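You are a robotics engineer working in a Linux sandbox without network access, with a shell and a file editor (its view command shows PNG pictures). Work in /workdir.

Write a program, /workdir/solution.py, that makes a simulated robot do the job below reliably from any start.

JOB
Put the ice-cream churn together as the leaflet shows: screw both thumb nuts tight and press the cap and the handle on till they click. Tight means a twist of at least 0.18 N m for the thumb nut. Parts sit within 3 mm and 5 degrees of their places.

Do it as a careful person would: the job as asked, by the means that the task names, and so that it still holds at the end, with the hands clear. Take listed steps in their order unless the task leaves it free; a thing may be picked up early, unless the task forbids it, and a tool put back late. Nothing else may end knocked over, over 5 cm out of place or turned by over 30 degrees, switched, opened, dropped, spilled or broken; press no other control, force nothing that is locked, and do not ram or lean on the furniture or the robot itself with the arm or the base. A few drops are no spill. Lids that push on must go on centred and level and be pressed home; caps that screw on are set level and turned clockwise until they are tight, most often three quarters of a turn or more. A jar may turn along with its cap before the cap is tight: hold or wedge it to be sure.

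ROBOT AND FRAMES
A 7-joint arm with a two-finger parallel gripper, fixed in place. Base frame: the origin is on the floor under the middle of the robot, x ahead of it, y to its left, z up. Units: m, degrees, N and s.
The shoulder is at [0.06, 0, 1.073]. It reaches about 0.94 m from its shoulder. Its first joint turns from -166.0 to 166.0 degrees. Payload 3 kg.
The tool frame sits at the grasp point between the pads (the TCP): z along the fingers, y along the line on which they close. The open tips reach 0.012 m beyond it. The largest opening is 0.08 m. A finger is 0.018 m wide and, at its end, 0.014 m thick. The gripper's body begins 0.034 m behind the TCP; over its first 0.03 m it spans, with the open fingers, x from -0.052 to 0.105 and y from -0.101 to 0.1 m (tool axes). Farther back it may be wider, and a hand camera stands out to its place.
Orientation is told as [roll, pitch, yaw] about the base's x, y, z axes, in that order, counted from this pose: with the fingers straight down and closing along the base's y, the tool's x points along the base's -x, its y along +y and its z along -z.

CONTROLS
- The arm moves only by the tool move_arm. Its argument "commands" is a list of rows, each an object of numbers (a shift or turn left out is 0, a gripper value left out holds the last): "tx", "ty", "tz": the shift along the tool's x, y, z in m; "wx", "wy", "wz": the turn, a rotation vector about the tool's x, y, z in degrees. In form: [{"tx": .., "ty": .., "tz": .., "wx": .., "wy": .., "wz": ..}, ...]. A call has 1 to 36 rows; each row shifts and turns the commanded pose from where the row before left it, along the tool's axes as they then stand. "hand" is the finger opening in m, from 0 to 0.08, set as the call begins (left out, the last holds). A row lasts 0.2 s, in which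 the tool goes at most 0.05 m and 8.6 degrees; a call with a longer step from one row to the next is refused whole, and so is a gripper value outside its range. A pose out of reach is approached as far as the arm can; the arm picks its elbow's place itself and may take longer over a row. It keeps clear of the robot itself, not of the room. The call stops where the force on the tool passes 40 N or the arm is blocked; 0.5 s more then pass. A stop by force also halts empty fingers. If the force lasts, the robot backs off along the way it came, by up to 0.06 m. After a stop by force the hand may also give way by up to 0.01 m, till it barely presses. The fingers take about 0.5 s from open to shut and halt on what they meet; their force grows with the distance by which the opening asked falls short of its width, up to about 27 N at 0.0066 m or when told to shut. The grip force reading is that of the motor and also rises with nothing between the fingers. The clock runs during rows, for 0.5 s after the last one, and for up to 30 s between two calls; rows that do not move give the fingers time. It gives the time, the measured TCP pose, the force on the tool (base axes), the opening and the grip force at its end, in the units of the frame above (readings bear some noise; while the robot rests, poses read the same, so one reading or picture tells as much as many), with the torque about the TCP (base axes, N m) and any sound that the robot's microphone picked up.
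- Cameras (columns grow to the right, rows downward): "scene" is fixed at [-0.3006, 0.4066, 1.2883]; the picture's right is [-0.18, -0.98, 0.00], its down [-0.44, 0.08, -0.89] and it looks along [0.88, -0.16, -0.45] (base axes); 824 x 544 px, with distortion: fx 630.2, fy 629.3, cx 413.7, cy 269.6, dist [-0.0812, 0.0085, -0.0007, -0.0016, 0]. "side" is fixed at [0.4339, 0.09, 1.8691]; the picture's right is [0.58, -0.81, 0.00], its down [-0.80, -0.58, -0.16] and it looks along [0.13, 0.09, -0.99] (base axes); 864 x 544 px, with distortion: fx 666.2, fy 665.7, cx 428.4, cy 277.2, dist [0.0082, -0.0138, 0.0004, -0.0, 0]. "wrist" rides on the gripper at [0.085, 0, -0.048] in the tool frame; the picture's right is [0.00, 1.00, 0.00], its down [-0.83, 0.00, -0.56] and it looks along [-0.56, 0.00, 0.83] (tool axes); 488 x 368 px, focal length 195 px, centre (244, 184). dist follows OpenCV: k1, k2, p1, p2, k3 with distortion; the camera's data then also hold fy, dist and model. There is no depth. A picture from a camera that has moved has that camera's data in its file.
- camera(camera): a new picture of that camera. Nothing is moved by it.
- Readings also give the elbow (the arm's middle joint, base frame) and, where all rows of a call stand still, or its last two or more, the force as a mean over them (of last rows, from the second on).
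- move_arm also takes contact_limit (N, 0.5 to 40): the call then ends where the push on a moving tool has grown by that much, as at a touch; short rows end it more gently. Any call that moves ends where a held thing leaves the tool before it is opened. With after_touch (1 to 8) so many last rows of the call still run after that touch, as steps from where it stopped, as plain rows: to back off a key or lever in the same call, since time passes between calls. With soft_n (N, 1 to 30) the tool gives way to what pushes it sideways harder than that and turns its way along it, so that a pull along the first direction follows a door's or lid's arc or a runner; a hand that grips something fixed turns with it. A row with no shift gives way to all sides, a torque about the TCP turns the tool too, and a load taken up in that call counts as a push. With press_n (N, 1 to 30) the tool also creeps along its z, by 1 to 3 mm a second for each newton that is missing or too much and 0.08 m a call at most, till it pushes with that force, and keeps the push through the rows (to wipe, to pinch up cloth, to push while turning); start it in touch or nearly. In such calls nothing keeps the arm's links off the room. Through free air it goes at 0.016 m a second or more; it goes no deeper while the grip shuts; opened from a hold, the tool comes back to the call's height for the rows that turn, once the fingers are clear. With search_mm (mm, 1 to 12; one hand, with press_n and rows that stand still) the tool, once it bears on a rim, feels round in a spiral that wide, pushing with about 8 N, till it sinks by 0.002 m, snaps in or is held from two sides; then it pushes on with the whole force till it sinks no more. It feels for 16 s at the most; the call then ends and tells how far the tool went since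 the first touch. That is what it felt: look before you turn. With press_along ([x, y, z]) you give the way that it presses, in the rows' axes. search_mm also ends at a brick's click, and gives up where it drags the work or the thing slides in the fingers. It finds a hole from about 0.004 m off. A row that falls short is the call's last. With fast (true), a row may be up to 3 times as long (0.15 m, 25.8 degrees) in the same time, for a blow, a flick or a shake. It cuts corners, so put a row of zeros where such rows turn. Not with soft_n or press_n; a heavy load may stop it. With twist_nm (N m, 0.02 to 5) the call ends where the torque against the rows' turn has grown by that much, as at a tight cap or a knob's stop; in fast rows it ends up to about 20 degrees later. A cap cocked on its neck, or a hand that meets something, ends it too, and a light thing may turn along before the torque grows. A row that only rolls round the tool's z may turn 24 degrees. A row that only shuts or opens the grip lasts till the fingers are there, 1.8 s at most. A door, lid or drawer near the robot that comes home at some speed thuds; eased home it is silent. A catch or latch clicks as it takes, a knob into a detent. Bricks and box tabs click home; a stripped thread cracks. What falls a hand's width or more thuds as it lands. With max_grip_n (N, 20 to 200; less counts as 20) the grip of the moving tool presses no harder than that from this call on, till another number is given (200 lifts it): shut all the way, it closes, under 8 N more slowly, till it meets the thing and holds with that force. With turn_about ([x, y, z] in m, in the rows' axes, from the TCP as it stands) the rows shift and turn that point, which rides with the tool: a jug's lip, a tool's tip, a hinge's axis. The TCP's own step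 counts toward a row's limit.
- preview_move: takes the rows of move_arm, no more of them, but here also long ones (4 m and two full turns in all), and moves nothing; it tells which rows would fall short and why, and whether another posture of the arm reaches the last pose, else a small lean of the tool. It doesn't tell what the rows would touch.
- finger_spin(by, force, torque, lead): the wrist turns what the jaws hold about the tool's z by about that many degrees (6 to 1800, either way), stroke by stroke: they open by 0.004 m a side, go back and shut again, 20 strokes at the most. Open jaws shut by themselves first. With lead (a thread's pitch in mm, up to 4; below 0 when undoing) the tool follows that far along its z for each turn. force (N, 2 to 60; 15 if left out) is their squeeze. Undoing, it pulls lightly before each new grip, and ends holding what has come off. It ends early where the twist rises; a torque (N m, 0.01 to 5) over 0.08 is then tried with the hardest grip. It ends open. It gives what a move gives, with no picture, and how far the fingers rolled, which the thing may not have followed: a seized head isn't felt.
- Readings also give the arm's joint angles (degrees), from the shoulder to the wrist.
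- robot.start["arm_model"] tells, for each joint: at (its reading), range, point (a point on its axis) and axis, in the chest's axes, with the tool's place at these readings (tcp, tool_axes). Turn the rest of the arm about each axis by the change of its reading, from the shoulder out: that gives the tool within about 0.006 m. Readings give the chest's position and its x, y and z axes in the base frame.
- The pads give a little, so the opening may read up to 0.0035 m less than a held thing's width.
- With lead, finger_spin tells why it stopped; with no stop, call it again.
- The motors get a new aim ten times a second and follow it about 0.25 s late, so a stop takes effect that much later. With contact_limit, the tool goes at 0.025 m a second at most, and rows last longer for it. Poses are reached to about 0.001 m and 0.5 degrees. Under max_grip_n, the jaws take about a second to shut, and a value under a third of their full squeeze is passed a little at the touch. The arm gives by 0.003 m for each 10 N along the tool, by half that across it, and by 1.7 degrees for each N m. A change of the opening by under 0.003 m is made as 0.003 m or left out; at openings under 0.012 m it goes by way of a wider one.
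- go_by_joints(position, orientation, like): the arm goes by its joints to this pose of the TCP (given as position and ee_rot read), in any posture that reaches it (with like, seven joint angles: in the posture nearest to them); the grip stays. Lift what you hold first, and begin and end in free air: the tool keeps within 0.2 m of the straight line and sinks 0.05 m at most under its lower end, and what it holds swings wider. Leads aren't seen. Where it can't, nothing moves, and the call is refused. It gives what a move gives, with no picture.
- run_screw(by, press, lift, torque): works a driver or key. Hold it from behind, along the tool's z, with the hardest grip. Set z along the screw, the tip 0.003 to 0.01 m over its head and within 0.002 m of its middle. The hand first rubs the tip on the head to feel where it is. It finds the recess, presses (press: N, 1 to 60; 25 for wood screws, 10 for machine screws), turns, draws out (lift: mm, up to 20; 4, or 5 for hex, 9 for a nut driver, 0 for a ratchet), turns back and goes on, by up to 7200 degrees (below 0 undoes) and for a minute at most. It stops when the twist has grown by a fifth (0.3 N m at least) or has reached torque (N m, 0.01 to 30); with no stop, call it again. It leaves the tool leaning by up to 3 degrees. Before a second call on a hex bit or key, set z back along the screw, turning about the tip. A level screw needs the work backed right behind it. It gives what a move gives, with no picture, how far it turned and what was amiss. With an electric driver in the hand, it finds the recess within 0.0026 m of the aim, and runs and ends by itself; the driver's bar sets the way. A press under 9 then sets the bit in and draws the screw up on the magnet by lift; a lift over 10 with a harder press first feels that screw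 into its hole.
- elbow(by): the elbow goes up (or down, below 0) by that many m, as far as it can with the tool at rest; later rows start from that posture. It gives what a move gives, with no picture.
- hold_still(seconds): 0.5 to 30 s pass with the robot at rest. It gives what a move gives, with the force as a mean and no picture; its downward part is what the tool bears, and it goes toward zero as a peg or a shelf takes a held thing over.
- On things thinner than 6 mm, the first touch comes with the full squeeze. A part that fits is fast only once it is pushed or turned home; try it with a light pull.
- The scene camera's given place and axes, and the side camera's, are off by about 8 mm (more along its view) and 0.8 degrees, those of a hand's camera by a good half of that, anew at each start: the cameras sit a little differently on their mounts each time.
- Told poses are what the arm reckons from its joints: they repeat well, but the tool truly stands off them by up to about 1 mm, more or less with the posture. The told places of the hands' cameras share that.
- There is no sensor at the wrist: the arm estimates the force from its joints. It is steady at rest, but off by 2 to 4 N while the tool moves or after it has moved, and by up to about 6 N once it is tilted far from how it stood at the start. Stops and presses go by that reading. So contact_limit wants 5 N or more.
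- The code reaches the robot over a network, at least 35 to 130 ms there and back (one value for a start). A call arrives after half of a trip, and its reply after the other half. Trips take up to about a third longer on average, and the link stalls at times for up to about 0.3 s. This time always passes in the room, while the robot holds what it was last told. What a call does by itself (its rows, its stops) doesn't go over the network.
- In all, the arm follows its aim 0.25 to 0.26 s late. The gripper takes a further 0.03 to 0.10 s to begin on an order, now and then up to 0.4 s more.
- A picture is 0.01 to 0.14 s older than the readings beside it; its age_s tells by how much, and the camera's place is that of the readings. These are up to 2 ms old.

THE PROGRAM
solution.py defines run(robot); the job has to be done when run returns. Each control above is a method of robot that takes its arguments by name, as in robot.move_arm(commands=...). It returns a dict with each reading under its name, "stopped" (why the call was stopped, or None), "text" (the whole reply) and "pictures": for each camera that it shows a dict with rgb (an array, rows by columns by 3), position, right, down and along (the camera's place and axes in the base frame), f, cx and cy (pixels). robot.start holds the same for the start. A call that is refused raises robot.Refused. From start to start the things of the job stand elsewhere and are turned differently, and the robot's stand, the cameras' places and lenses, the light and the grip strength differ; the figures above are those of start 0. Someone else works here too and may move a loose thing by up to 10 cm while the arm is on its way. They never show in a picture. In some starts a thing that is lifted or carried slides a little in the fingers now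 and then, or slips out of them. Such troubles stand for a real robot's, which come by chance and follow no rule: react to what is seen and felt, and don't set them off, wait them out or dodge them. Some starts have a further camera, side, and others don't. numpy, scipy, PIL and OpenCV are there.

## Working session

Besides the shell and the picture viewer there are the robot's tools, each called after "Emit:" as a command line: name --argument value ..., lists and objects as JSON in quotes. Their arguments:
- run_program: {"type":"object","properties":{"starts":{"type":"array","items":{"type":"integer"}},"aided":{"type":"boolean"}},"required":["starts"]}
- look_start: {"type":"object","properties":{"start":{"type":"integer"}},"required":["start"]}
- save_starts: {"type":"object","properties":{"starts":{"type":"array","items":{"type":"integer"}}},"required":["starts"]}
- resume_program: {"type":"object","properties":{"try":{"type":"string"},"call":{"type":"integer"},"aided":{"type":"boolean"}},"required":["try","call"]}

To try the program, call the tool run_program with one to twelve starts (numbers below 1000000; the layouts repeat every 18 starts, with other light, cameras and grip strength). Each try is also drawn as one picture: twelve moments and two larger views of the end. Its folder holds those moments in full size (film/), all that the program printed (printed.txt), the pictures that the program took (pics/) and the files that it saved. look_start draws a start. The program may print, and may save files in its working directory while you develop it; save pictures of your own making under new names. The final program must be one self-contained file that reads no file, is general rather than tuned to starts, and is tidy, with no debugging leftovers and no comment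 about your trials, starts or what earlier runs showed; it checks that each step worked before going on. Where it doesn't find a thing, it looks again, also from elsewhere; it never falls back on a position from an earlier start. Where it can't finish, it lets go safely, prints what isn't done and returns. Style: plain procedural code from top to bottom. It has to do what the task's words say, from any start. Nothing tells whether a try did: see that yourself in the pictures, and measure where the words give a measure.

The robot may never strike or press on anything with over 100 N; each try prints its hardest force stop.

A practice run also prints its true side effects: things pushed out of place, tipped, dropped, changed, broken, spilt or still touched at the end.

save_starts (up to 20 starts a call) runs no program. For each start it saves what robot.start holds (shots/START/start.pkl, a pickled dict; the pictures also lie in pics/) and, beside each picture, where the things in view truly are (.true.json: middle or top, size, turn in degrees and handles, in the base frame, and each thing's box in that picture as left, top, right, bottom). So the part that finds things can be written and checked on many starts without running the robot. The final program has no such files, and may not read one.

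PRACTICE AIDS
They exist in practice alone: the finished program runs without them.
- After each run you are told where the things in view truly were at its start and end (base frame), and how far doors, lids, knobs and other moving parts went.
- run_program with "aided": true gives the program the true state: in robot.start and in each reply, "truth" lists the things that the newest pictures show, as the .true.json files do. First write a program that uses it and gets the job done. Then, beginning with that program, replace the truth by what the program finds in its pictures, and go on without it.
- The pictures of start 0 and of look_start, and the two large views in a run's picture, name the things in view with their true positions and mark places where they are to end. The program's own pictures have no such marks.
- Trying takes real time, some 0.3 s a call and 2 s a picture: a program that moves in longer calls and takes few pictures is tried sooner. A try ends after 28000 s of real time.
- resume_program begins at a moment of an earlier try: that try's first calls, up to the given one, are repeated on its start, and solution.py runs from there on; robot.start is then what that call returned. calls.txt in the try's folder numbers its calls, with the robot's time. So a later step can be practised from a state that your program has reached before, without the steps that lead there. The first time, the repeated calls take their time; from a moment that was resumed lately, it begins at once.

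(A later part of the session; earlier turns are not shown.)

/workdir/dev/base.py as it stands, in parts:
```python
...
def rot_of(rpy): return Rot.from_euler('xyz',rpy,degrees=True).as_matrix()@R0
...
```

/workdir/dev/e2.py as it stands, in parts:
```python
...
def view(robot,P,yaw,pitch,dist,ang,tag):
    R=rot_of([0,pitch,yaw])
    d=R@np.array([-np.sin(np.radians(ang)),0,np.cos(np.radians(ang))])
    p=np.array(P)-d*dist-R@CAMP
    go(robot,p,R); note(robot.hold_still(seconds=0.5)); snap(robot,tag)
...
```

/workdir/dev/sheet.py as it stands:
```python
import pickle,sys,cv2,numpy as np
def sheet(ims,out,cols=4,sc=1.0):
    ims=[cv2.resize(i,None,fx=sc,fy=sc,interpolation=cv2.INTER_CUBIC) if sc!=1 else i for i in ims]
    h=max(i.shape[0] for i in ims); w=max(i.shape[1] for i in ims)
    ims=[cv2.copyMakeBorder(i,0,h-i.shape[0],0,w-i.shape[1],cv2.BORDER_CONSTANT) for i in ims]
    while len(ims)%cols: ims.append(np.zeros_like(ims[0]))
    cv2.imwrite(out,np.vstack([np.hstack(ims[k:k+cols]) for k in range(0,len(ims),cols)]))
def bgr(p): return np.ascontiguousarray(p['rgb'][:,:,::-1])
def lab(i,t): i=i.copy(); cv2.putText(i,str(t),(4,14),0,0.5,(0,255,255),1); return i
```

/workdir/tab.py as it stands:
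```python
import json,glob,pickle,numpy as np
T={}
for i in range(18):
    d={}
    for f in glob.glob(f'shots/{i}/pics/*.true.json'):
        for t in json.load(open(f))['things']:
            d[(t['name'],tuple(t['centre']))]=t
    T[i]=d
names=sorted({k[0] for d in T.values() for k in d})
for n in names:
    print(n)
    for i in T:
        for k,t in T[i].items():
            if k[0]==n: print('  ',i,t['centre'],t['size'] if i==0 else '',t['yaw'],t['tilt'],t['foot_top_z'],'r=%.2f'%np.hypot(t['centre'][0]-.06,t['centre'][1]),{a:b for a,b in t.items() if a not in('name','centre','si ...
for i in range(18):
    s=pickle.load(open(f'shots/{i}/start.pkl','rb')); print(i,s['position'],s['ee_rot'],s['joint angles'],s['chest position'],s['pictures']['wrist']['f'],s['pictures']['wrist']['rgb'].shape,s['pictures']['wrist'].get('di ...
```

View /workdir/v/t.png

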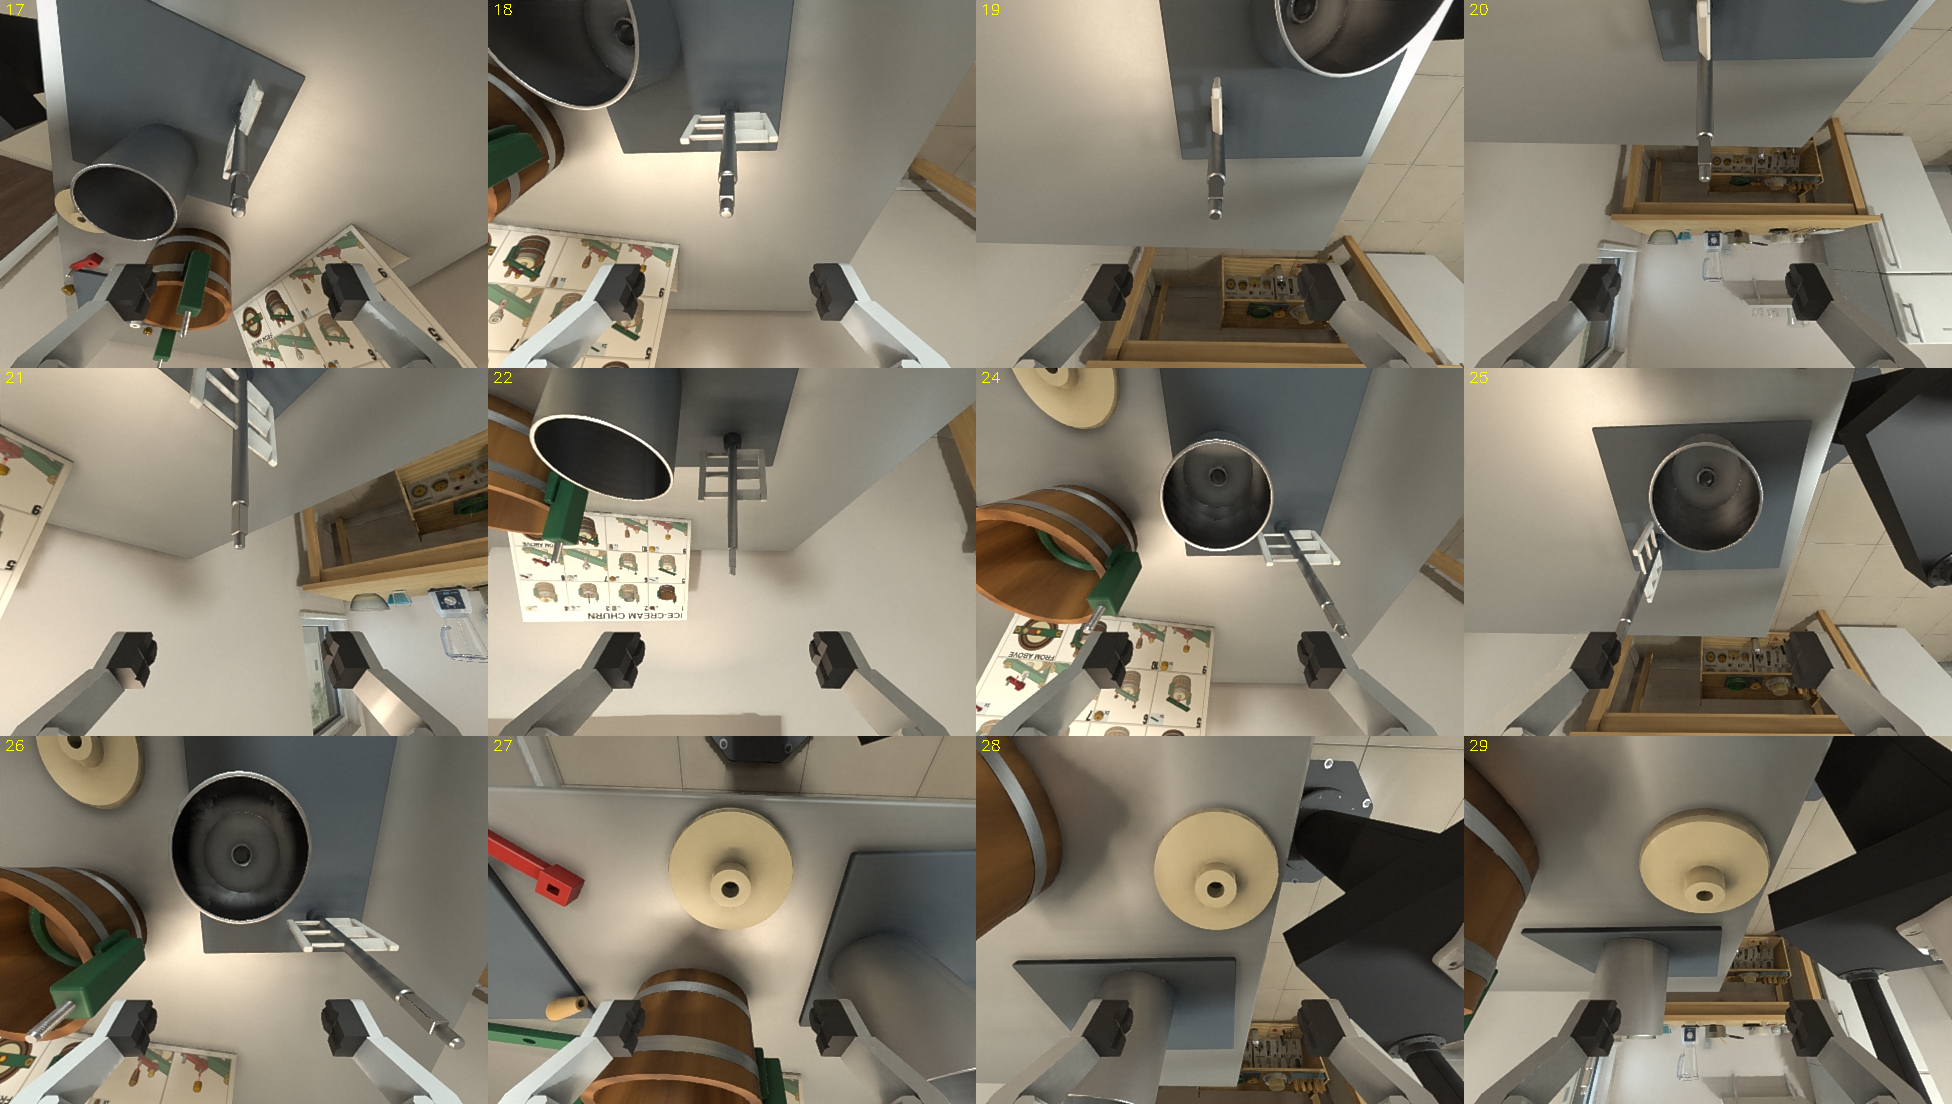

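View /workdir/v/t2.png

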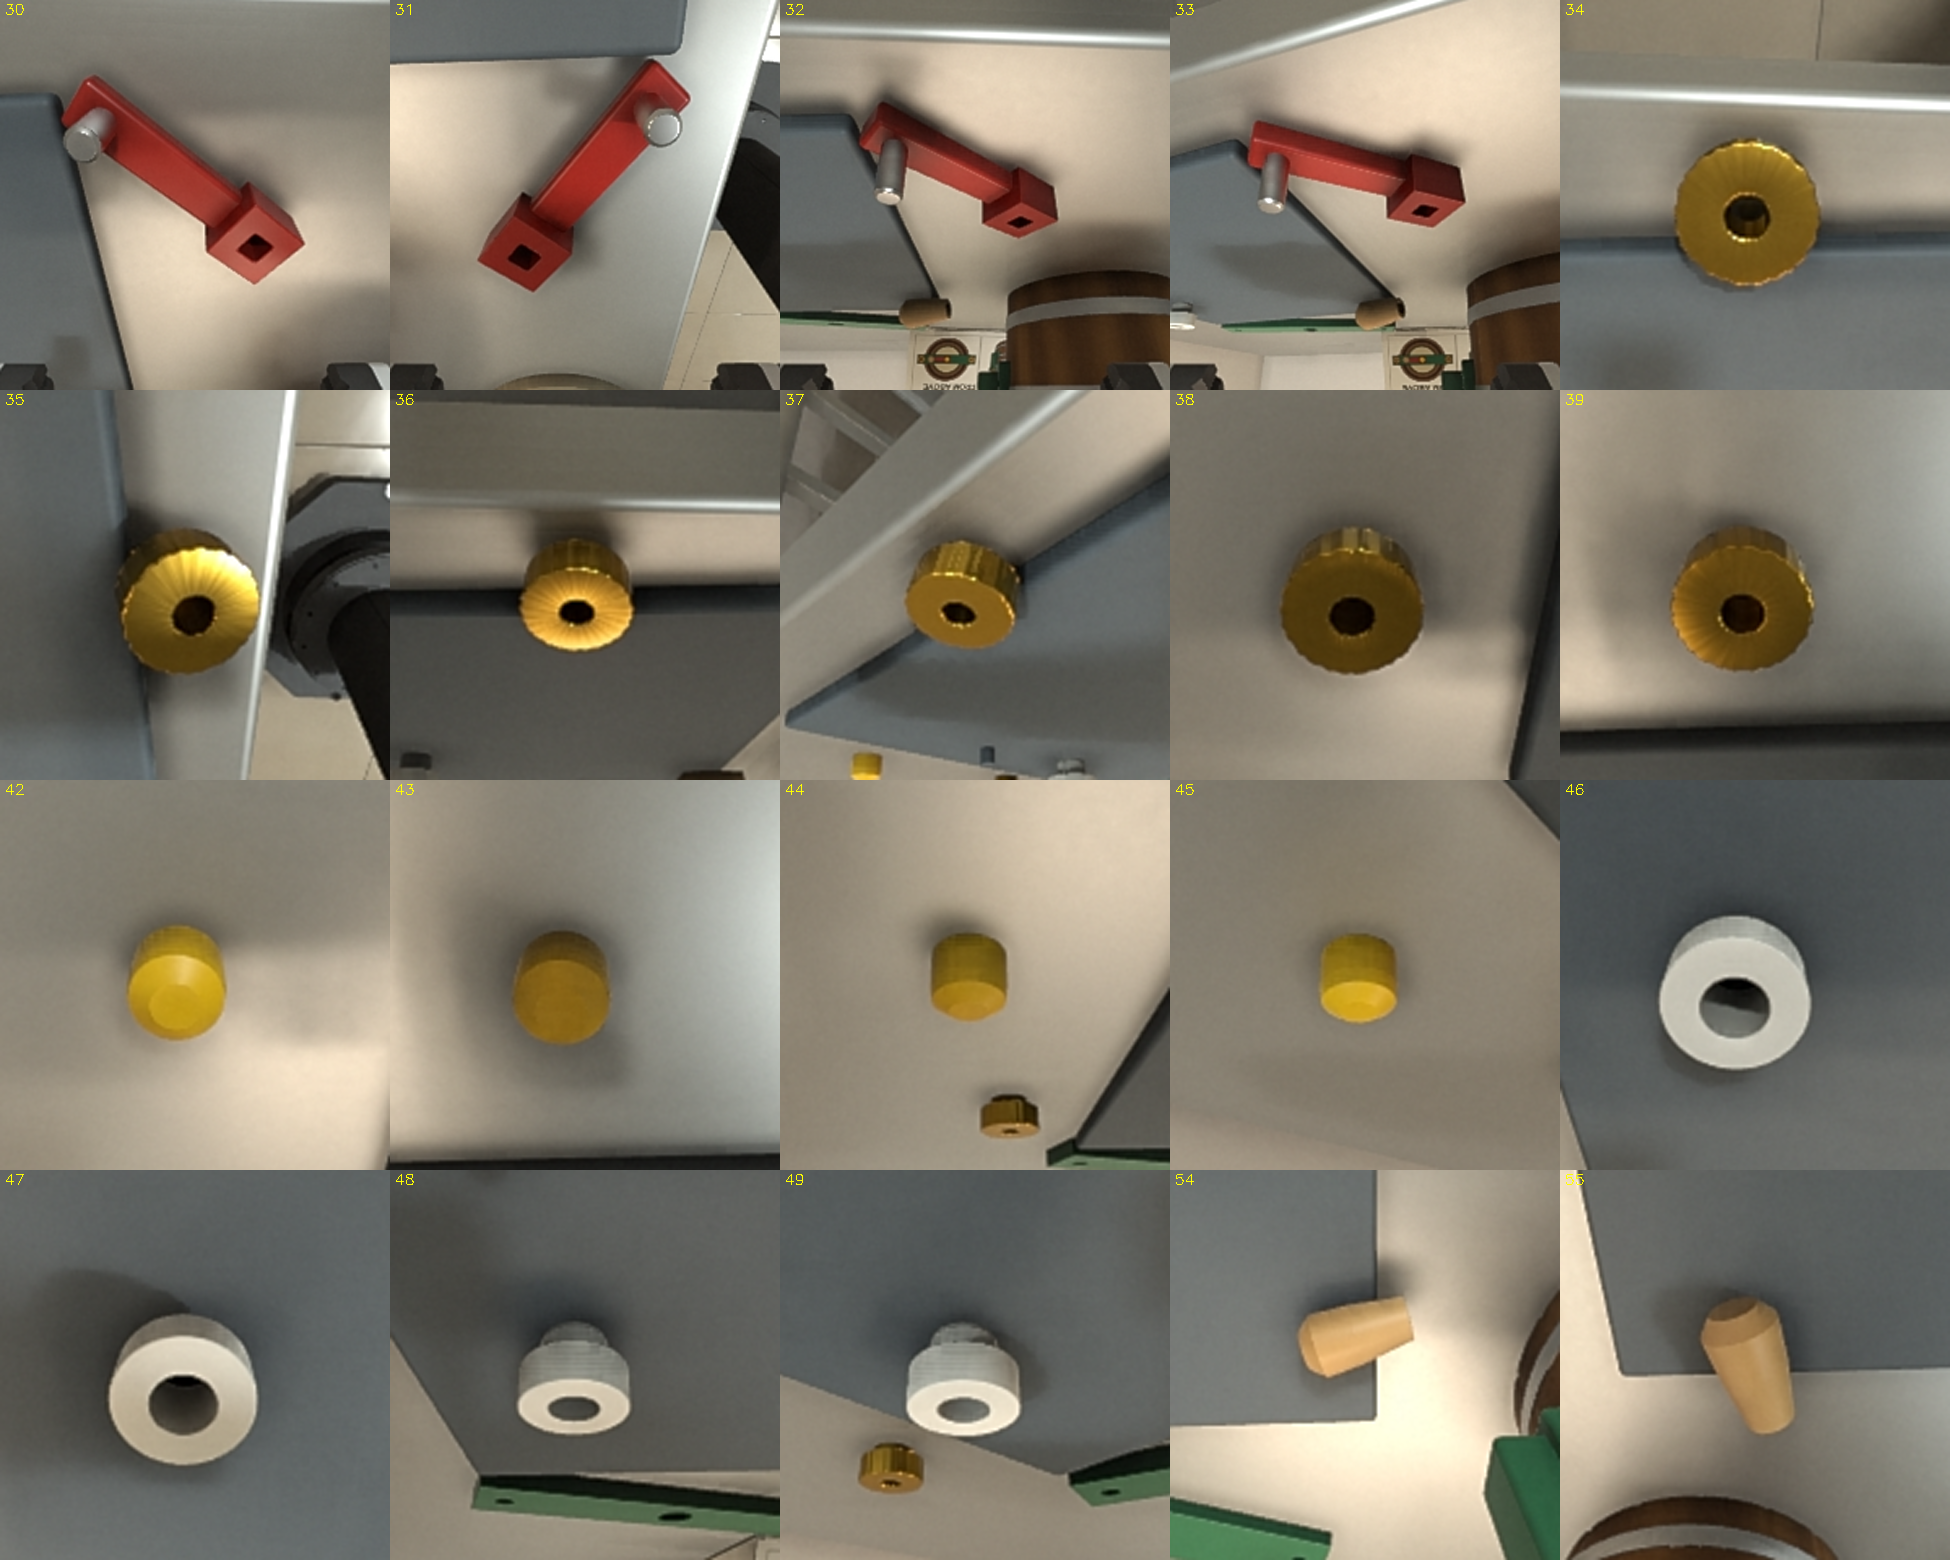

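```bash
cd /workdir
cat > dev/ba.py <<'E'
import pickle,sys,cv2,numpy as np
from scipy.optimize import least_squares
from scipy.spatial.transform import Rotation as Rot
P=pickle.load(open(sys.argv[1],'rb'))
ids=eval(sys.argv[2])
sift=cv2.SIFT_create(contrastThreshold=0.02)
F={}
for i in ids:
    g=cv2.cvtColor(P[i]['pic']['rgb'],cv2.COLOR_RGB2GRAY); m=np.full(g.shape,255,np.uint8); m[255:]=0
    k,d=sift.detectAndCompute(g,m); F[i]=(np.array([x.pt for x in k]),d)
def cam(i,x):
    p=P[i]['pic']; C=np.array([p['right'],p['down'],p['along']]).T
    return p['position']+P[i]['R']@x[:3], C@Rot.from_rotvec(x[3:6]).as_matrix()
def rays(i,uv,x):
    o,C=cam(i,x); f=195.2+x[6]
    a=(uv-[244+x[7],184+x[8]])/f; a=a*(1+x[9]*(a**2).sum(1))[:,None]
    d=np.c_[a,np.ones(len(a))]@C.T
    return o,d/np.linalg.norm(d,axis=1)[:,None]
M=[]
bf=cv2.BFMatcher()
def epi(i,j,a,b,x):
    o1,d1=rays(i,a,x);o2,d2=rays(j,b,x); t=o2-o1; t/=np.linalg.norm(t)
    e=np.einsum('ij,ij->i',np.cross(d1,d2),t[None]+0*d1)
    return 195*e/np.sqrt((np.cross(t,d1)**2).sum(1)+(np.cross(t,d2)**2).sum(1))
for i in ids:
  for j in ids:
    if i<j and np.linalg.norm(P[i]['pic']['position']-P[j]['pic']['position'])>0.02:
        mm=[m for m,n in bf.knnMatch(F[i][1],F[j][1],k=2) if m.distance<0.7*n.distance]
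        if len(mm)<8: continue
        a=F[i][0][[m.queryIdx for m in mm]]; b=F[j][0][[m.trainIdx for m in mm]]
        ok=abs(epi(i,j,a,b,np.zeros(10)))<8
        if ok.sum()>6: M.append((i,j,a[ok],b[ok]))
print(len(M),sum(len(m[2]) for m in M))
for free in (list(range(6)),list(range(7)),list(range(10))):
    def res(y):
        x=np.zeros(10); x[free]=y
        return np.concatenate([epi(i,j,a,b,x) for i,j,a,b in M])
    s=least_squares(res,np.zeros(len(free)),loss='cauchy',f_scale=2,x_scale=np.array([.001]*3+[.003]*3+[1,1,1,.01])[free])
    s=least_squares(res,s.x,loss='cauchy',f_scale=0.3,x_scale=np.array([.001]*3+[.003]*3+[1,1,1,.01])[free])
    print(np.round(s.x[:3]*1000,2),np.round(np.degrees(s.x[3:6]),3),np.round(s.x[6:],3),np.median(abs(s.fun)))
p=P[0]['pic']; R=P[0]['R']
for i in (0,3,7):
  p=P[i]['pic']; R=P[i]['R']
  print(R.T@(p['position']-P[i]['pos']),R.T@p['right'],R.T@p['down'],R.T@p['along'])
E
python3 dev/ba.py runs/004_start11/pics.pkl "list(range(17))+[22,24,26]"
```

```text
108 2869
[-0.65  2.69  8.85] [-0.006 -0.085  0.107] [] 0.1563993732879809
[-0.49  2.71  8.57] [-0.014 -0.087  0.109] [0.175] 0.1574295310916067
[-0.52  2.56  8.59] [ 0.075 -0.113  0.106] [ 0.066 -0.215 -0.294 -0.001] 0.1551001376182122
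[ 0.08665873  0.00013068 -0.05055163] [-6.26531109e-04  9.99996826e-01 -5.44228323e-04] [-8.26439923e-01 -7.79166030e-04 -5.62857946e-01] [-5.62912615e-01  1.42049011e-04  8.26584737e-01]
[ 0.08563315  0.00020163 -0.05060043] [4.89205577e-04 1.00001235e+00 1.15465184e-03] [-0.82697481  0.00114374 -0.56230285] [-5.62209554e-01 -7.17279600e-04  8.26902511e-01]
[ 0.08612774  0.00046709 -0.05034118] [-5.45428893e-05  9.99894616e-01  2.08155796e-04] [-8.26482826e-01  7.47712449e-05 -5.62953944e-01] [-5.62948073e-01 -2.24448511e-04  8.26448490e-01]
```

```bash
cd /workdir; python3 -c "
import sys; sys.path.insert(0,'dev')
from sheet import *
from base import *
np.set_printoptions(precision=4,suppress=True,linewidth=150)
ims=[]
for i in range(18):
    s=pickle.load(open(f'shots/{i}/start.pkl','rb')); p=s['pictures']['wrist']; R=rot_of(s['ee_rot'])
    print(i,R.T@(p['position']-s['position']),R.T@p['right'],R.T@p['along'],p['age_s'])
    ims.append(lab(bgr(p)[220:,:],i))
sheet(ims,'v/t.png',3)
P=pickle.load(open('runs/004_start11/pics.pkl','rb'))
for q in P[:20]: print(q['R'].T@(q['pic']['position']-q['pos']),q['R'].T@q['pic']['along'])
"
```

```text
0 [ 0.0849 -0.0001 -0.0479] [-0.0001  1.      0.0001] [-0.5618 -0.0003  0.8273] 0.029
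1 [ 0.0863  0.0006 -0.0502] [ 0.001   1.     -0.0004] [-0.5635  0.0009  0.8262] 0.133
2 [ 0.0866  0.0001 -0.0505] [0.0004 1.     0.0001] [-0.5625  0.0002  0.8269] 0.04
3 [ 0.0865  0.0001 -0.0505] [0.0007 1.     0.0003] [-0.5639  0.0002  0.8259] 0.053
4 [ 0.0868 -0.0001 -0.0503] [-0.0033  1.     -0.0006] [-0.562  -0.0014  0.8272] 0.037
5 [ 0.0866  0.0001 -0.0507] [-0.0004  1.     -0.0012] [-0.5613  0.0008  0.8276] 0.037
6 [ 0.0866  0.0004 -0.0501] [-0.0021  1.      0.001 ] [-0.5626 -0.0021  0.8267] 0.02
7 [ 0.0867 -0.0001 -0.0504] [ 0.0006  1.     -0.0036] [-0.5622  0.0033  0.827 ] 0.033
8 [ 0.0866 -0.0001 -0.0504] [-0.0009  1.     -0.0015] [-0.562   0.0007  0.8272] 0.031
9 [ 0.0868  0.0001 -0.0502] [ 0.0013  1.     -0.0019] [-0.5617  0.0023  0.8274] 0.033
10 [ 0.0861  0.0006 -0.0504] [ 0.0004  1.     -0.0004] [-0.5625  0.0007  0.8268] 0.047
11 [ 0.0863  0.0004 -0.0504] [0.0004 1.     0.0008] [-0.5634 -0.0005  0.8262] 0.055
12 [ 0.0865 -0.0006 -0.0504] [-0.0002  1.     -0.0001] [-0.5627  0.      0.8266] 0.022
13 [ 0.0859  0.0004 -0.0507] [-0.0007  1.     -0.0008] [-0.5617  0.0002  0.8274] 0.077
14 [ 0.0863  0.0003 -0.0504] [0.0004 1.     0.0003] [-0.562   0.      0.8271] 0.018
15 [ 0.0858  0.0001 -0.0506] [0.0005 1.     0.0005] [-0.5613 -0.0001  0.8276] 0.027
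16 [ 0.0868  0.     -0.0504] [-0.0006  1.     -0.0008] [-0.5624  0.0003  0.8269] 0.046
17 [ 0.0856  0.0003 -0.0503] [-0.0003  1.     -0.001 ] [-0.5619  0.0006  0.8273] 0.027
[ 0.0867  0.0001 -0.0506] [-0.5629  0.0001  0.8266]
[ 0.0864  0.0008 -0.0503] [-0.5626 -0.0014  0.8267]
[ 0.0858  0.0005 -0.0503] [-0.563  -0.0016  0.8264]
[ 0.0856  0.0002 -0.0506] [-0.5622 -0.0007  0.8269]
[ 0.0858 -0.0003 -0.0502] [-0.5616 -0.0005  0.8274]
[ 0.0861 -0.0005 -0.0505] [-0.5613  0.0014  0.8276]
[ 0.0859  0.0005 -0.0505] [-0.5626 -0.0019  0.8268]
[ 0.0861  0.0005 -0.0503] [-0.5629 -0.0002  0.8264]
[ 0.0861  0.0006 -0.0503] [-0.5632 -0.0005  0.8264]
[ 0.0868  0.0003 -0.0505] [-0.5633 -0.0004  0.8263]
[ 0.086   0.0005 -0.0504] [-0.5629 -0.0002  0.8266]
[ 0.0856 -0.0003 -0.0505] [-0.5607  0.0007  0.8281]
[ 0.0858  0.0006 -0.0505] [-0.5626 -0.0002  0.8267]
[ 0.0866  0.0002 -0.0506] [-0.5629  0.0008  0.8266]
[ 0.086   0.0005 -0.0505] [-0.5621 -0.0012  0.8271]
[ 0.0858 -0.0004 -0.0503] [-0.5611 -0.0003  0.8278]
[ 0.0861  0.0007 -0.0503] [-0.5626  0.      0.8268]
[ 0.0864  0.0003 -0.0504] [-0.5636 -0.0005  0.826 ]
[ 0.086   0.0005 -0.0507] [-0.562   0.0001  0.8272]
[ 0.0855 -0.0004 -0.0504] [-0.5613  0.0002  0.8276]
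```

View /workdir/v/t.png

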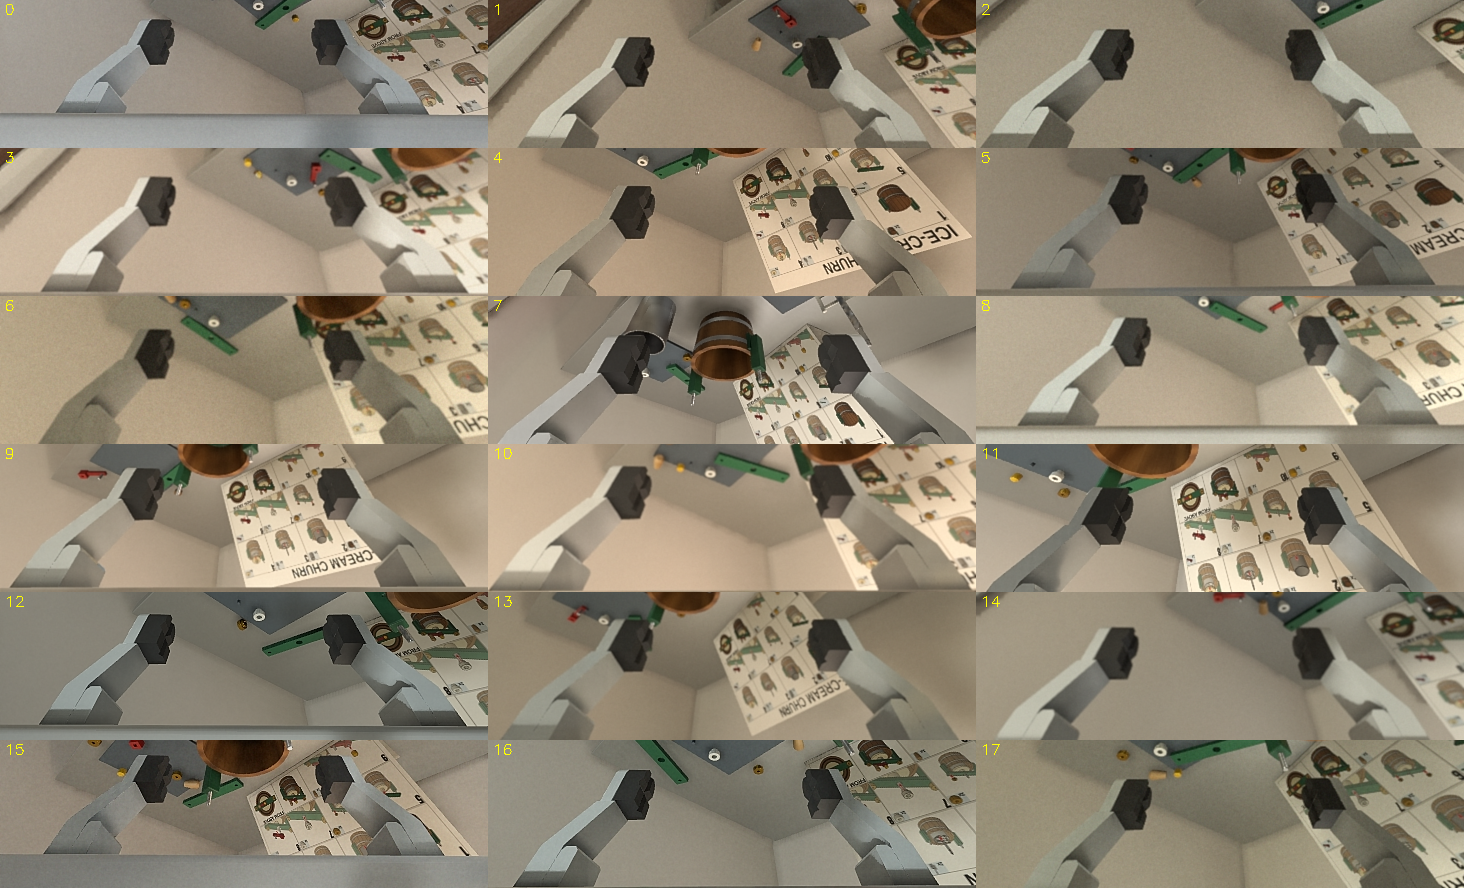

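```bash
cd /workdir; cat >> dev/ba.py <<'E'
# variant: position from the TCP reading, orientation from the camera
Cm=np.array([[0,1,0],[-0.8268,0,-0.5625],[-0.5625,0,0.8268]]).T
def cam(i,x):
    p=P[i]['pic']; C=np.array([p['right'],p['down'],p['along']]).T
    R=C@Cm.T
    return P[i]['pos']+R@(x[:3]+[0.0861,0.0002,-0.0504]), C@Rot.from_rotvec(x[3:6]).as_matrix()
free=list(range(6))
def res(y):
    x=np.zeros(10); x[free]=y
    return np.concatenate([epi(i,j,a,b,x) for i,j,a,b in M])
s=least_squares(res,np.zeros(len(free)),loss='cauchy',f_scale=2,x_scale=np.array([.001]*3+[.003]*3))
s=least_squares(res,s.x,loss='cauchy',f_scale=0.3,x_scale=np.array([.001]*3+[.003]*3))
print('tcp based',np.round(s.x[:3]*1000,2),np.round(np.degrees(s.x[3:6]),3),np.round(s.x[6:],3),np.median(abs(s.fun)))
for i in range(0,56,3):
    p=P[i]['pic']; C=np.array([p['right'],p['down'],p['along']]).T; R=C@Cm.T
    print(i,np.round(1000*(p['position']-R@[0.0861,0.0002,-0.0504]-P[i]['pos']),2),np.round(np.degrees(Rot.from_matrix(R@P[i]['R'].T).as_rotvec()),2))
E
python3 dev/ba.py runs/004_start11/pics.pkl "list(range(17))+[22,24,26]" | tail -20
```

```text
tcp based [-0.58  2.52  9.02] [ 0.002 -0.089  0.131] [] 0.15690733723461414
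0 [-0.45  0.3   0.19] [ 0.   -0.04 -0.03]
3 [-0.    0.45  0.18] [-0.01 -0.07  0.03]
6 [0.01 0.32 0.07] [-0.08 -0.09  0.02]
9 [-0.37  0.49  0.19] [-0.07 -0.02  0.02]
12 [-0.22  0.43  0.27] [-0.02 -0.03  0.01]
15 [ 0.22  0.53 -0.2 ] [-0.03 -0.11  0.04]
18 [-0.23  0.27  0.2 ] [-0.05 -0.    0.05]
21 [-0.14  0.54 -0.08] [-0.05 -0.01  0.05]
24 [-0.06 -0.    0.09] [-0.07 -0.06 -0.  ]
27 [-0.09  0.32  0.08] [-0.03 -0.06 -0.03]
30 [-0.11  0.53  0.03] [-0.07 -0.01  0.05]
33 [-0.06  0.22  0.03] [ 0.01 -0.08 -0.02]
36 [-0.05  0.46  0.21] [-0.06 -0.03 -0.02]
39 [ 0.13  0.56 -0.22] [-0.04 -0.12  0.03]
42 [-0.01 -0.06 -0.19] [-0.08 -0.03  0.03]
45 [-0.14  0.27 -0.08] [-0.04 -0.04  0.05]
48 [-0.19  0.2  -0.11] [-0.06 -0.03  0.01]
51 [0.05 0.36 0.07] [-0.01 -0.07  0.06]
54 [-0.09  0.28 -0.18] [-0.01 -0.03  0.07]
```

```bash
cd /workdir; cat > dev/eng.py <<'E'
import numpy as np, cv2
from scipy.spatial.transform import Rotation
from scipy.ndimage import map_coordinates
MM=0.001
def turn(v): return Rotation.from_rotvec(v).as_matrix()
def unit(v):
    v=np.asarray(v,float); return v/np.maximum(np.linalg.norm(v,axis=-1,keepdims=True),1e-12)
def pose(R=np.eye(3),p=(0,0,0)):
    T=np.eye(4); T[:3,:3]=R; T[:3,3]=p; return T
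def apply(T,P): return P@T[:3,:3].T+T[:3,3]
inv=np.linalg.inv
def lathe(profile,x=0.0,cut=False):
    prof=np.array(profile,float)*MM
    z0=prof[:,1].min()-MM
    px=np.c_[prof[:,0],prof[:,1]-z0]/(0.1*MM)
    grid=np.zeros((int(px[:,1].max())+12,int(px[:,0].max())+12),np.uint8)
    cv2.fillPoly(grid,[np.round(px).astype(np.int32)],1)
    grid=(cv2.dilate if cut else cv2.erode)(grid,np.ones((5,5),np.uint8))
    return dict(profile=prof,at=np.array([x*MM,0,0]),grid=grid>0,z0=z0,cut=cut)
def block(x0,x1,y0,y1,z0,z1,cut=False):
    return dict(lo=np.array([x0,y0,z0])*MM,hi=np.array([x1,y1,z1])*MM,cut=cut)
def inside(solids,P):
    hit=np.zeros(P.shape[:-1],bool)
    for s in solids:
        if 'grid' in s:
            g=s['grid']
            i=np.clip((P[...,2]-s['z0'])*1e4,0,g.shape[0]-1).astype(int)
            j=np.minimum(np.hypot(P[...,0]-s['at'][0],P[...,1])*1e4,g.shape[1]-1).astype(int)
            here=g[i,j]
        else:
            e=-0.2*MM if s['cut'] else 0.2*MM
            here=((P>s['lo']+e)&(P<s['hi']-e)).all(-1)
        hit=hit&~here if s['cut'] else hit|here
    return hit
def contour(solids,eye,gap):
    P,D=[],[]
    def line(a,b):
        n=int(np.linalg.norm(b-a)/gap+0.5)
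        if n:
            P.append(a+np.outer((np.arange(n)+0.5)/n,b-a)); D.append(np.tile(unit(b-a),(n,1)))
    for s in solids:
        if 'grid' in s:
            e=eye-s['at']; rho,phi=np.hypot(e[0],e[1]),np.arctan2(e[1],e[0])
            for (r,z),(r1,z1) in zip(s['profile'],np.roll(s['profile'],-1,0)):
                if r>0:
                    a=np.linspace(0,2*np.pi,max(8,int(2*np.pi*r/gap)),endpoint=False)
                    P.append(np.c_[r*np.cos(a),r*np.sin(a),z+0*a]+s['at']); D.append(np.c_[-np.sin(a),np.cos(a),0*a])
                if z1!=z and r+r1>0 and not s['cut']:
                    c=(r+(r1-r)*(e[2]-z)/(z1-z))/max(rho,1e-9)
                    if abs(c)<1:
                        for a in (phi+np.arccos(c),phi-np.arccos(c)):
                            u=np.array([np.cos(a),np.sin(a),0])
                            line(s['at']+r*u+[0,0,z],s['at']+r1*u+[0,0,z1])
        else:
            for k in range(3):
                for m in range(8):
                    pick=np.array([m&1,m>>1&1,m>>2&1],bool)
                    if not pick[k]:
                        a=np.where(pick,s['hi'],s['lo']); b=a.copy(); b[k]=s['hi'][k]; line(a,b)
    return np.vstack(P),np.vstack(D)
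def hidden(solids,P,eye,reach):
    t=np.arange(0.0,reach,max(0.6*MM,reach/160))
    return inside(solids,P[:,None]+unit(eye-P)[:,None]*t[:,None]).any(1)
def project(view,P):
    c=(P-view['T'][:3,3])@view['T'][:3,:3]
    return c[...,:2]/np.maximum(c[...,2:],1e-3)*view['f']+view['c']
def sample(img,uv):
    return cv2.remap(img,uv[...,0].astype(np.float32),uv[...,1].astype(np.float32),cv2.INTER_CUBIC,borderMode=cv2.BORDER_REPLICATE)
def match(view,uv,n,span):
    s=np.arange(-span-1.5,span+1.51,0.5)
    t=np.c_[-n[:,1],n[:,0]]
    prof=sum(sample(view['img'],uv[:,None]+s[:,None]*n[:,None]+k*t[:,None]) for k in (-1,0,1))/3
    g=np.linalg.norm(prof[:,2:]-prof[:,:-2],axis=2); s=s[1:-1]
    peak=(g[:,1:-1]>=g[:,2:])&(g[:,1:-1]>g[:,:-2])
    strength=g[:,1:-1]/(g[:,1:-1]+12)
    merit=peak*strength*np.exp(-0.5*(s[1:-1]/(0.6*span))**2)
    k=merit.argmax(1); i=np.arange(len(k))
    a,b,c=g[i,k],g[i,k+1],g[i,k+2]
    off=s[k+1]+0.25*(a-c)/np.minimum(a-2*b+c,-1e-6)
    return np.where(peak[i,k],off,0),(peak*strength)[i,k]*(b>3)
def extent(solids):
    return 2*max(np.hypot(s['profile'][:,0]+abs(s['at'][0]),s['profile'][:,1]).max() if 'grid' in s else np.linalg.norm(np.maximum(abs(s['lo']),abs(s['hi']))) for s in solids)
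def seen_edges(solids,T,view,px=2.5):
    eye=apply(inv(T),view['T'][:3,3])
    P,D=contour(solids,eye,px*np.linalg.norm(eye)/view['f'])
    uv=project(view,apply(T,P)); h,w=view['img'].shape[:2]
    ok=(uv>3).all(1)&(uv[:,0]<w-4)&(uv[:,1]<h-4)
    ok[ok]=view['clear'][uv[ok,1].astype(int),uv[ok,0].astype(int)]
    ok[ok]=~hidden(solids,P[ok],eye,min(extent(solids),0.25))
    return P[ok],D[ok]
def observe(P,D,T,view,span):
    W=apply(T,P); uv=project(view,W)
    t=unit(project(view,W+1e-4*D@T[:3,:3].T)-uv); n=np.c_[t[:,1],-t[:,0]]
    off,w=match(view,uv,n,span)
    c=(W-view['T'][:3,3])@view['T'][:3,:3]
    g=np.c_[n,-(n*c[:,:2]).sum(1)/c[:,2]]*view['f']/c[:,2:]@view['T'][:3,:3].T
    return W,uv,n,g,off,w
def fit(solids,T,views,spans=(8,5,3,2,1.5,1.5),free=(0,1,2,3,4,5)):
    T=T.copy(); free=list(free)
    for span in spans:
        E=[(seen_edges(solids,T,v),v) for v in views]
        for _ in range(3):
            O=[observe(P,D,T,v,span) for (P,D),v in E if len(P)]
            W,uv,n,g,off,w=[np.concatenate(x) for x in zip(*O)]
            J=np.c_[g,np.cross(W-T[:3,3],g)][:,free]; x=np.zeros(len(free))
            for _ in range(4):
                k=w/(1+((off-J@x)/(0.25*span))**2)
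                x=np.linalg.solve(J.T@(k[:,None]*J)+np.diag([1e4,1e4,1e4,2,2,2])[np.ix_(free,free)],J.T@(k*off))
            d=np.zeros(6); d[free]=x
            T=pose(turn(d[3:])@T[:3,:3],T[:3,3]+d[:3])
    return T,float(np.mean(w*np.exp(-0.5*(off/0.7)**2)))
CAM=np.array([[0,1,0],[-0.8268,0,-0.5625],[-0.5625,0,0.8268]]).T
def mkview(q,x,c0=0.0):
    p=q['pic']; C=np.array([p['right'],p['down'],p['along']]).T
    img=cv2.cvtColor(p['rgb'].astype(np.float32)/255,cv2.COLOR_RGB2Lab)*np.float32([2,2.5,2.5])
    img=cv2.GaussianBlur(img,(0,0),0.5)
    clear=np.ones(img.shape[:2],bool); clear[255:]=False
    return dict(T=pose(C@turn(x[3:6]),p['position']+q['R']@x[:3]),f=p['f'],c=np.array([p['cx'],p['cy']])+c0,img=img,rgb=p['rgb'],clear=clear)
def draw(solids,T,view,size=390,pad=1.25,box=None):
    P,D=seen_edges(solids,T,view,1.5); uv=project(view,apply(T,P))
    c=(uv.min(0)+uv.max(0))/2; r=(uv.max(0)-uv.min(0)).max()/2*pad
    if box is not None: c=project(view,apply(T,np.array(box[0]))); r=box[1]
    k=size/(2*r); A=np.array([[k,0,size/2-k*c[0]],[0,k,size/2-k*c[1]]])
    im=cv2.warpAffine(np.ascontiguousarray(view['rgb'][:,:,::-1]),A,(size,size),flags=cv2.INTER_CUBIC)
    for u in uv@A[:,:2].T+A[:,2]: cv2.circle(im,(int(round(u[0])),int(round(u[1]))),1,(255,0,255),-1)
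    return im
def fitdims(make,dims,T,views,spans=(4,3,2,2,1.5,1.5,1.5),free=(0,1,2,3,4,5),fixed=()):
    dims=dict(dims); keys=[k for k in dims if k not in fixed]; free=list(free)
    from scipy.spatial import cKDTree
    for span in spans:
        S0=make(**dims); Sk=[make(**{**dims,k:dims[k]+0.1}) for k in keys]
        Js,offs,ws=[],[],[]
        for v in views:
            P,D=seen_edges(S0,T,v)
            if not len(P): continue
            W,uv,n,g,off,w=observe(P,D,T,v,span)
            eye=apply(inv(T),v['T'][:3,3]); cols=[]
            for s in Sk:
                Q,E=contour(s,eye,0.0002); j=cKDTree(np.c_[Q,abs(E)*0.001]).query(np.c_[P,abs(D)*0.001])[1]
                d=Q[j]-P; d-=D*(d*D).sum(1)[:,None]; d[np.linalg.norm(d,axis=1)>0.0003]=0
                cols.append((d@T[:3,:3].T*g).sum(1)/0.1)
            Js.append(np.c_[np.c_[g,np.cross(W-T[:3,3],g)][:,free],np.array(cols).T]); offs.append(off); ws.append(w)
        J,off,w=np.vstack(Js),np.concatenate(offs),np.concatenate(ws); x=np.zeros(J.shape[1])
        for _ in range(6):
            k=w/(1+((off-J@x)/(0.25*span))**2)
            H=J.T@(k[:,None]*J)+np.diag(np.r_[np.array([1e4,1e4,1e4,2,2,2])[free],np.ones(len(keys))*0.5])
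            x=np.linalg.solve(H,J.T@(k*off))
        d=np.zeros(6); d[free]=x[:len(free)]
        T=pose(turn(d[3:])@T[:3,:3],T[:3,3]+d[:3])
        for k_,dx in zip(keys,x[len(free):]): dims[k_]+=dx
    sd=np.sqrt(np.diag(inv(H)))[len(free):]*0.4
    print(' '.join(f'{k}={dims[k]:.2f}({s:.2f})' for k,s in zip(keys,sd)),'| p',np.round(T[:3,3]*1000,1),'rpy',np.round(Rotation.from_matrix(T[:3,:3]).as_euler('xyz',degrees=True),1),'score %.2f'%np.mean(w*np.exp(-0.5*(off/0.7)**2)))
    return dims,T
def yawpose(p,yaw=0): return pose(turn([0,0,np.radians(yaw)]),p)
E
cat > dev/g1.py <<'E'
import sys; sys.path.insert(0,'dev')
from eng import *; from sheet import *
P=pickle.load(open('runs/004_start11/pics.pkl','rb'))
x=np.r_[np.array([-0.65,2.69,8.85])*MM,np.radians([-0.006,-0.085,0.107])]
V=[mkview(q,x,-0.25) for q in P]
ims=[]
def do(name,make,dims,T,ids,free,fixed=(),show=None,pre=(8,5,3)):
    vs=[V[i] for i in ids]; print(name,end=': ')
    T,_=fit(make(**dims),T,vs,pre,free); dims,T=fitdims(make,dims,T,vs,free=free,fixed=fixed)
    ims.extend(draw(make(**dims),T,V[i]) for i in (show or ids)[:4]); return dims,T
if __name__=='__main__':
    do('nut',lambda R,h,r,c,hc:[lathe([(r,0),(c,0),(c,hc),(R,hc),(R,h),(r,h)])],dict(R=14,h=16,r=4.5,c=9,hc=4),yawpose([0.776,-0.005,0.74]),[38,39,40,41,44,49],[0,1,2],fixed=['h'],show=[38,40,44,49])
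    do('cap',lambda R,h,r,hc:[lathe([(0,0),(R,0),(R,hc),(r,h),(0,h)])],dict(R=10,h=17,r=6,hc=14),yawpose([0.709,-0.103,0.74]),[42,43,44,45],[0,1,2],fixed=['h'])
    do('bush',lambda R,h,r,c,hc:[lathe([(r,0),(c,0),(c,hc),(R,hc),(R,h),(r,h)])],dict(R=14,h=21,r=6.5,c=9,hc=9),yawpose([0.683,0.029,0.75]),[46,47,48,49],[0,1,2],fixed=['h'])
    do('crank',lambda a,hh,q,w,ha,L,xp,rp,hp:[block(-a,a,-a,a,0,hh),block(a,L,-w,w,0,ha),lathe([(0,ha),(rp,ha),(rp,hp),(0,hp)],xp),block(-q,q,-q,q,0,hh,True)],dict(a=12,hh=16,q=4.3,w=8,ha=10,L=71,xp=62,rp=4,hp=30),yawpose([0.426-0.0295*np.cos(np.radians(-83)),0.081-0.0295*np.sin(np.radians(-83)),0.74],-83),[30,31,32,33],[0,1,2,5])
    sheet(ims,'v/t.png',4)
E
python3 dev/g1.py
```

```text
nut: R=13.72(0.02) r=4.12(0.04) c=8.06(0.12) hc=5.49(0.07) | p [775.7  -4.3 740.1] rpy [0. 0. 0.] score 0.61
cap: R=9.55(0.02) r=5.04(0.07) hc=13.85(0.08) | p [ 709.1 -102.   740.4] rpy [0. 0. 0.] score 0.56
bush: R=13.95(0.02) r=6.45(0.03) c=8.02(0.09) hc=10.34(0.07) | p [682.7  29.4 750.3] rpy [0. 0. 0.] score 0.71
crank: a=11.74(0.02) hh=16.69(0.07) q=4.16(0.05) w=7.70(0.02) ha=7.96(0.07) L=70.53(0.05) xp=60.76(0.04) rp=4.32(0.02) hp=27.91(0.10) | p [422.3 110.5 741.6] rpy [  0.    0.  -82.8] score 0.55
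```

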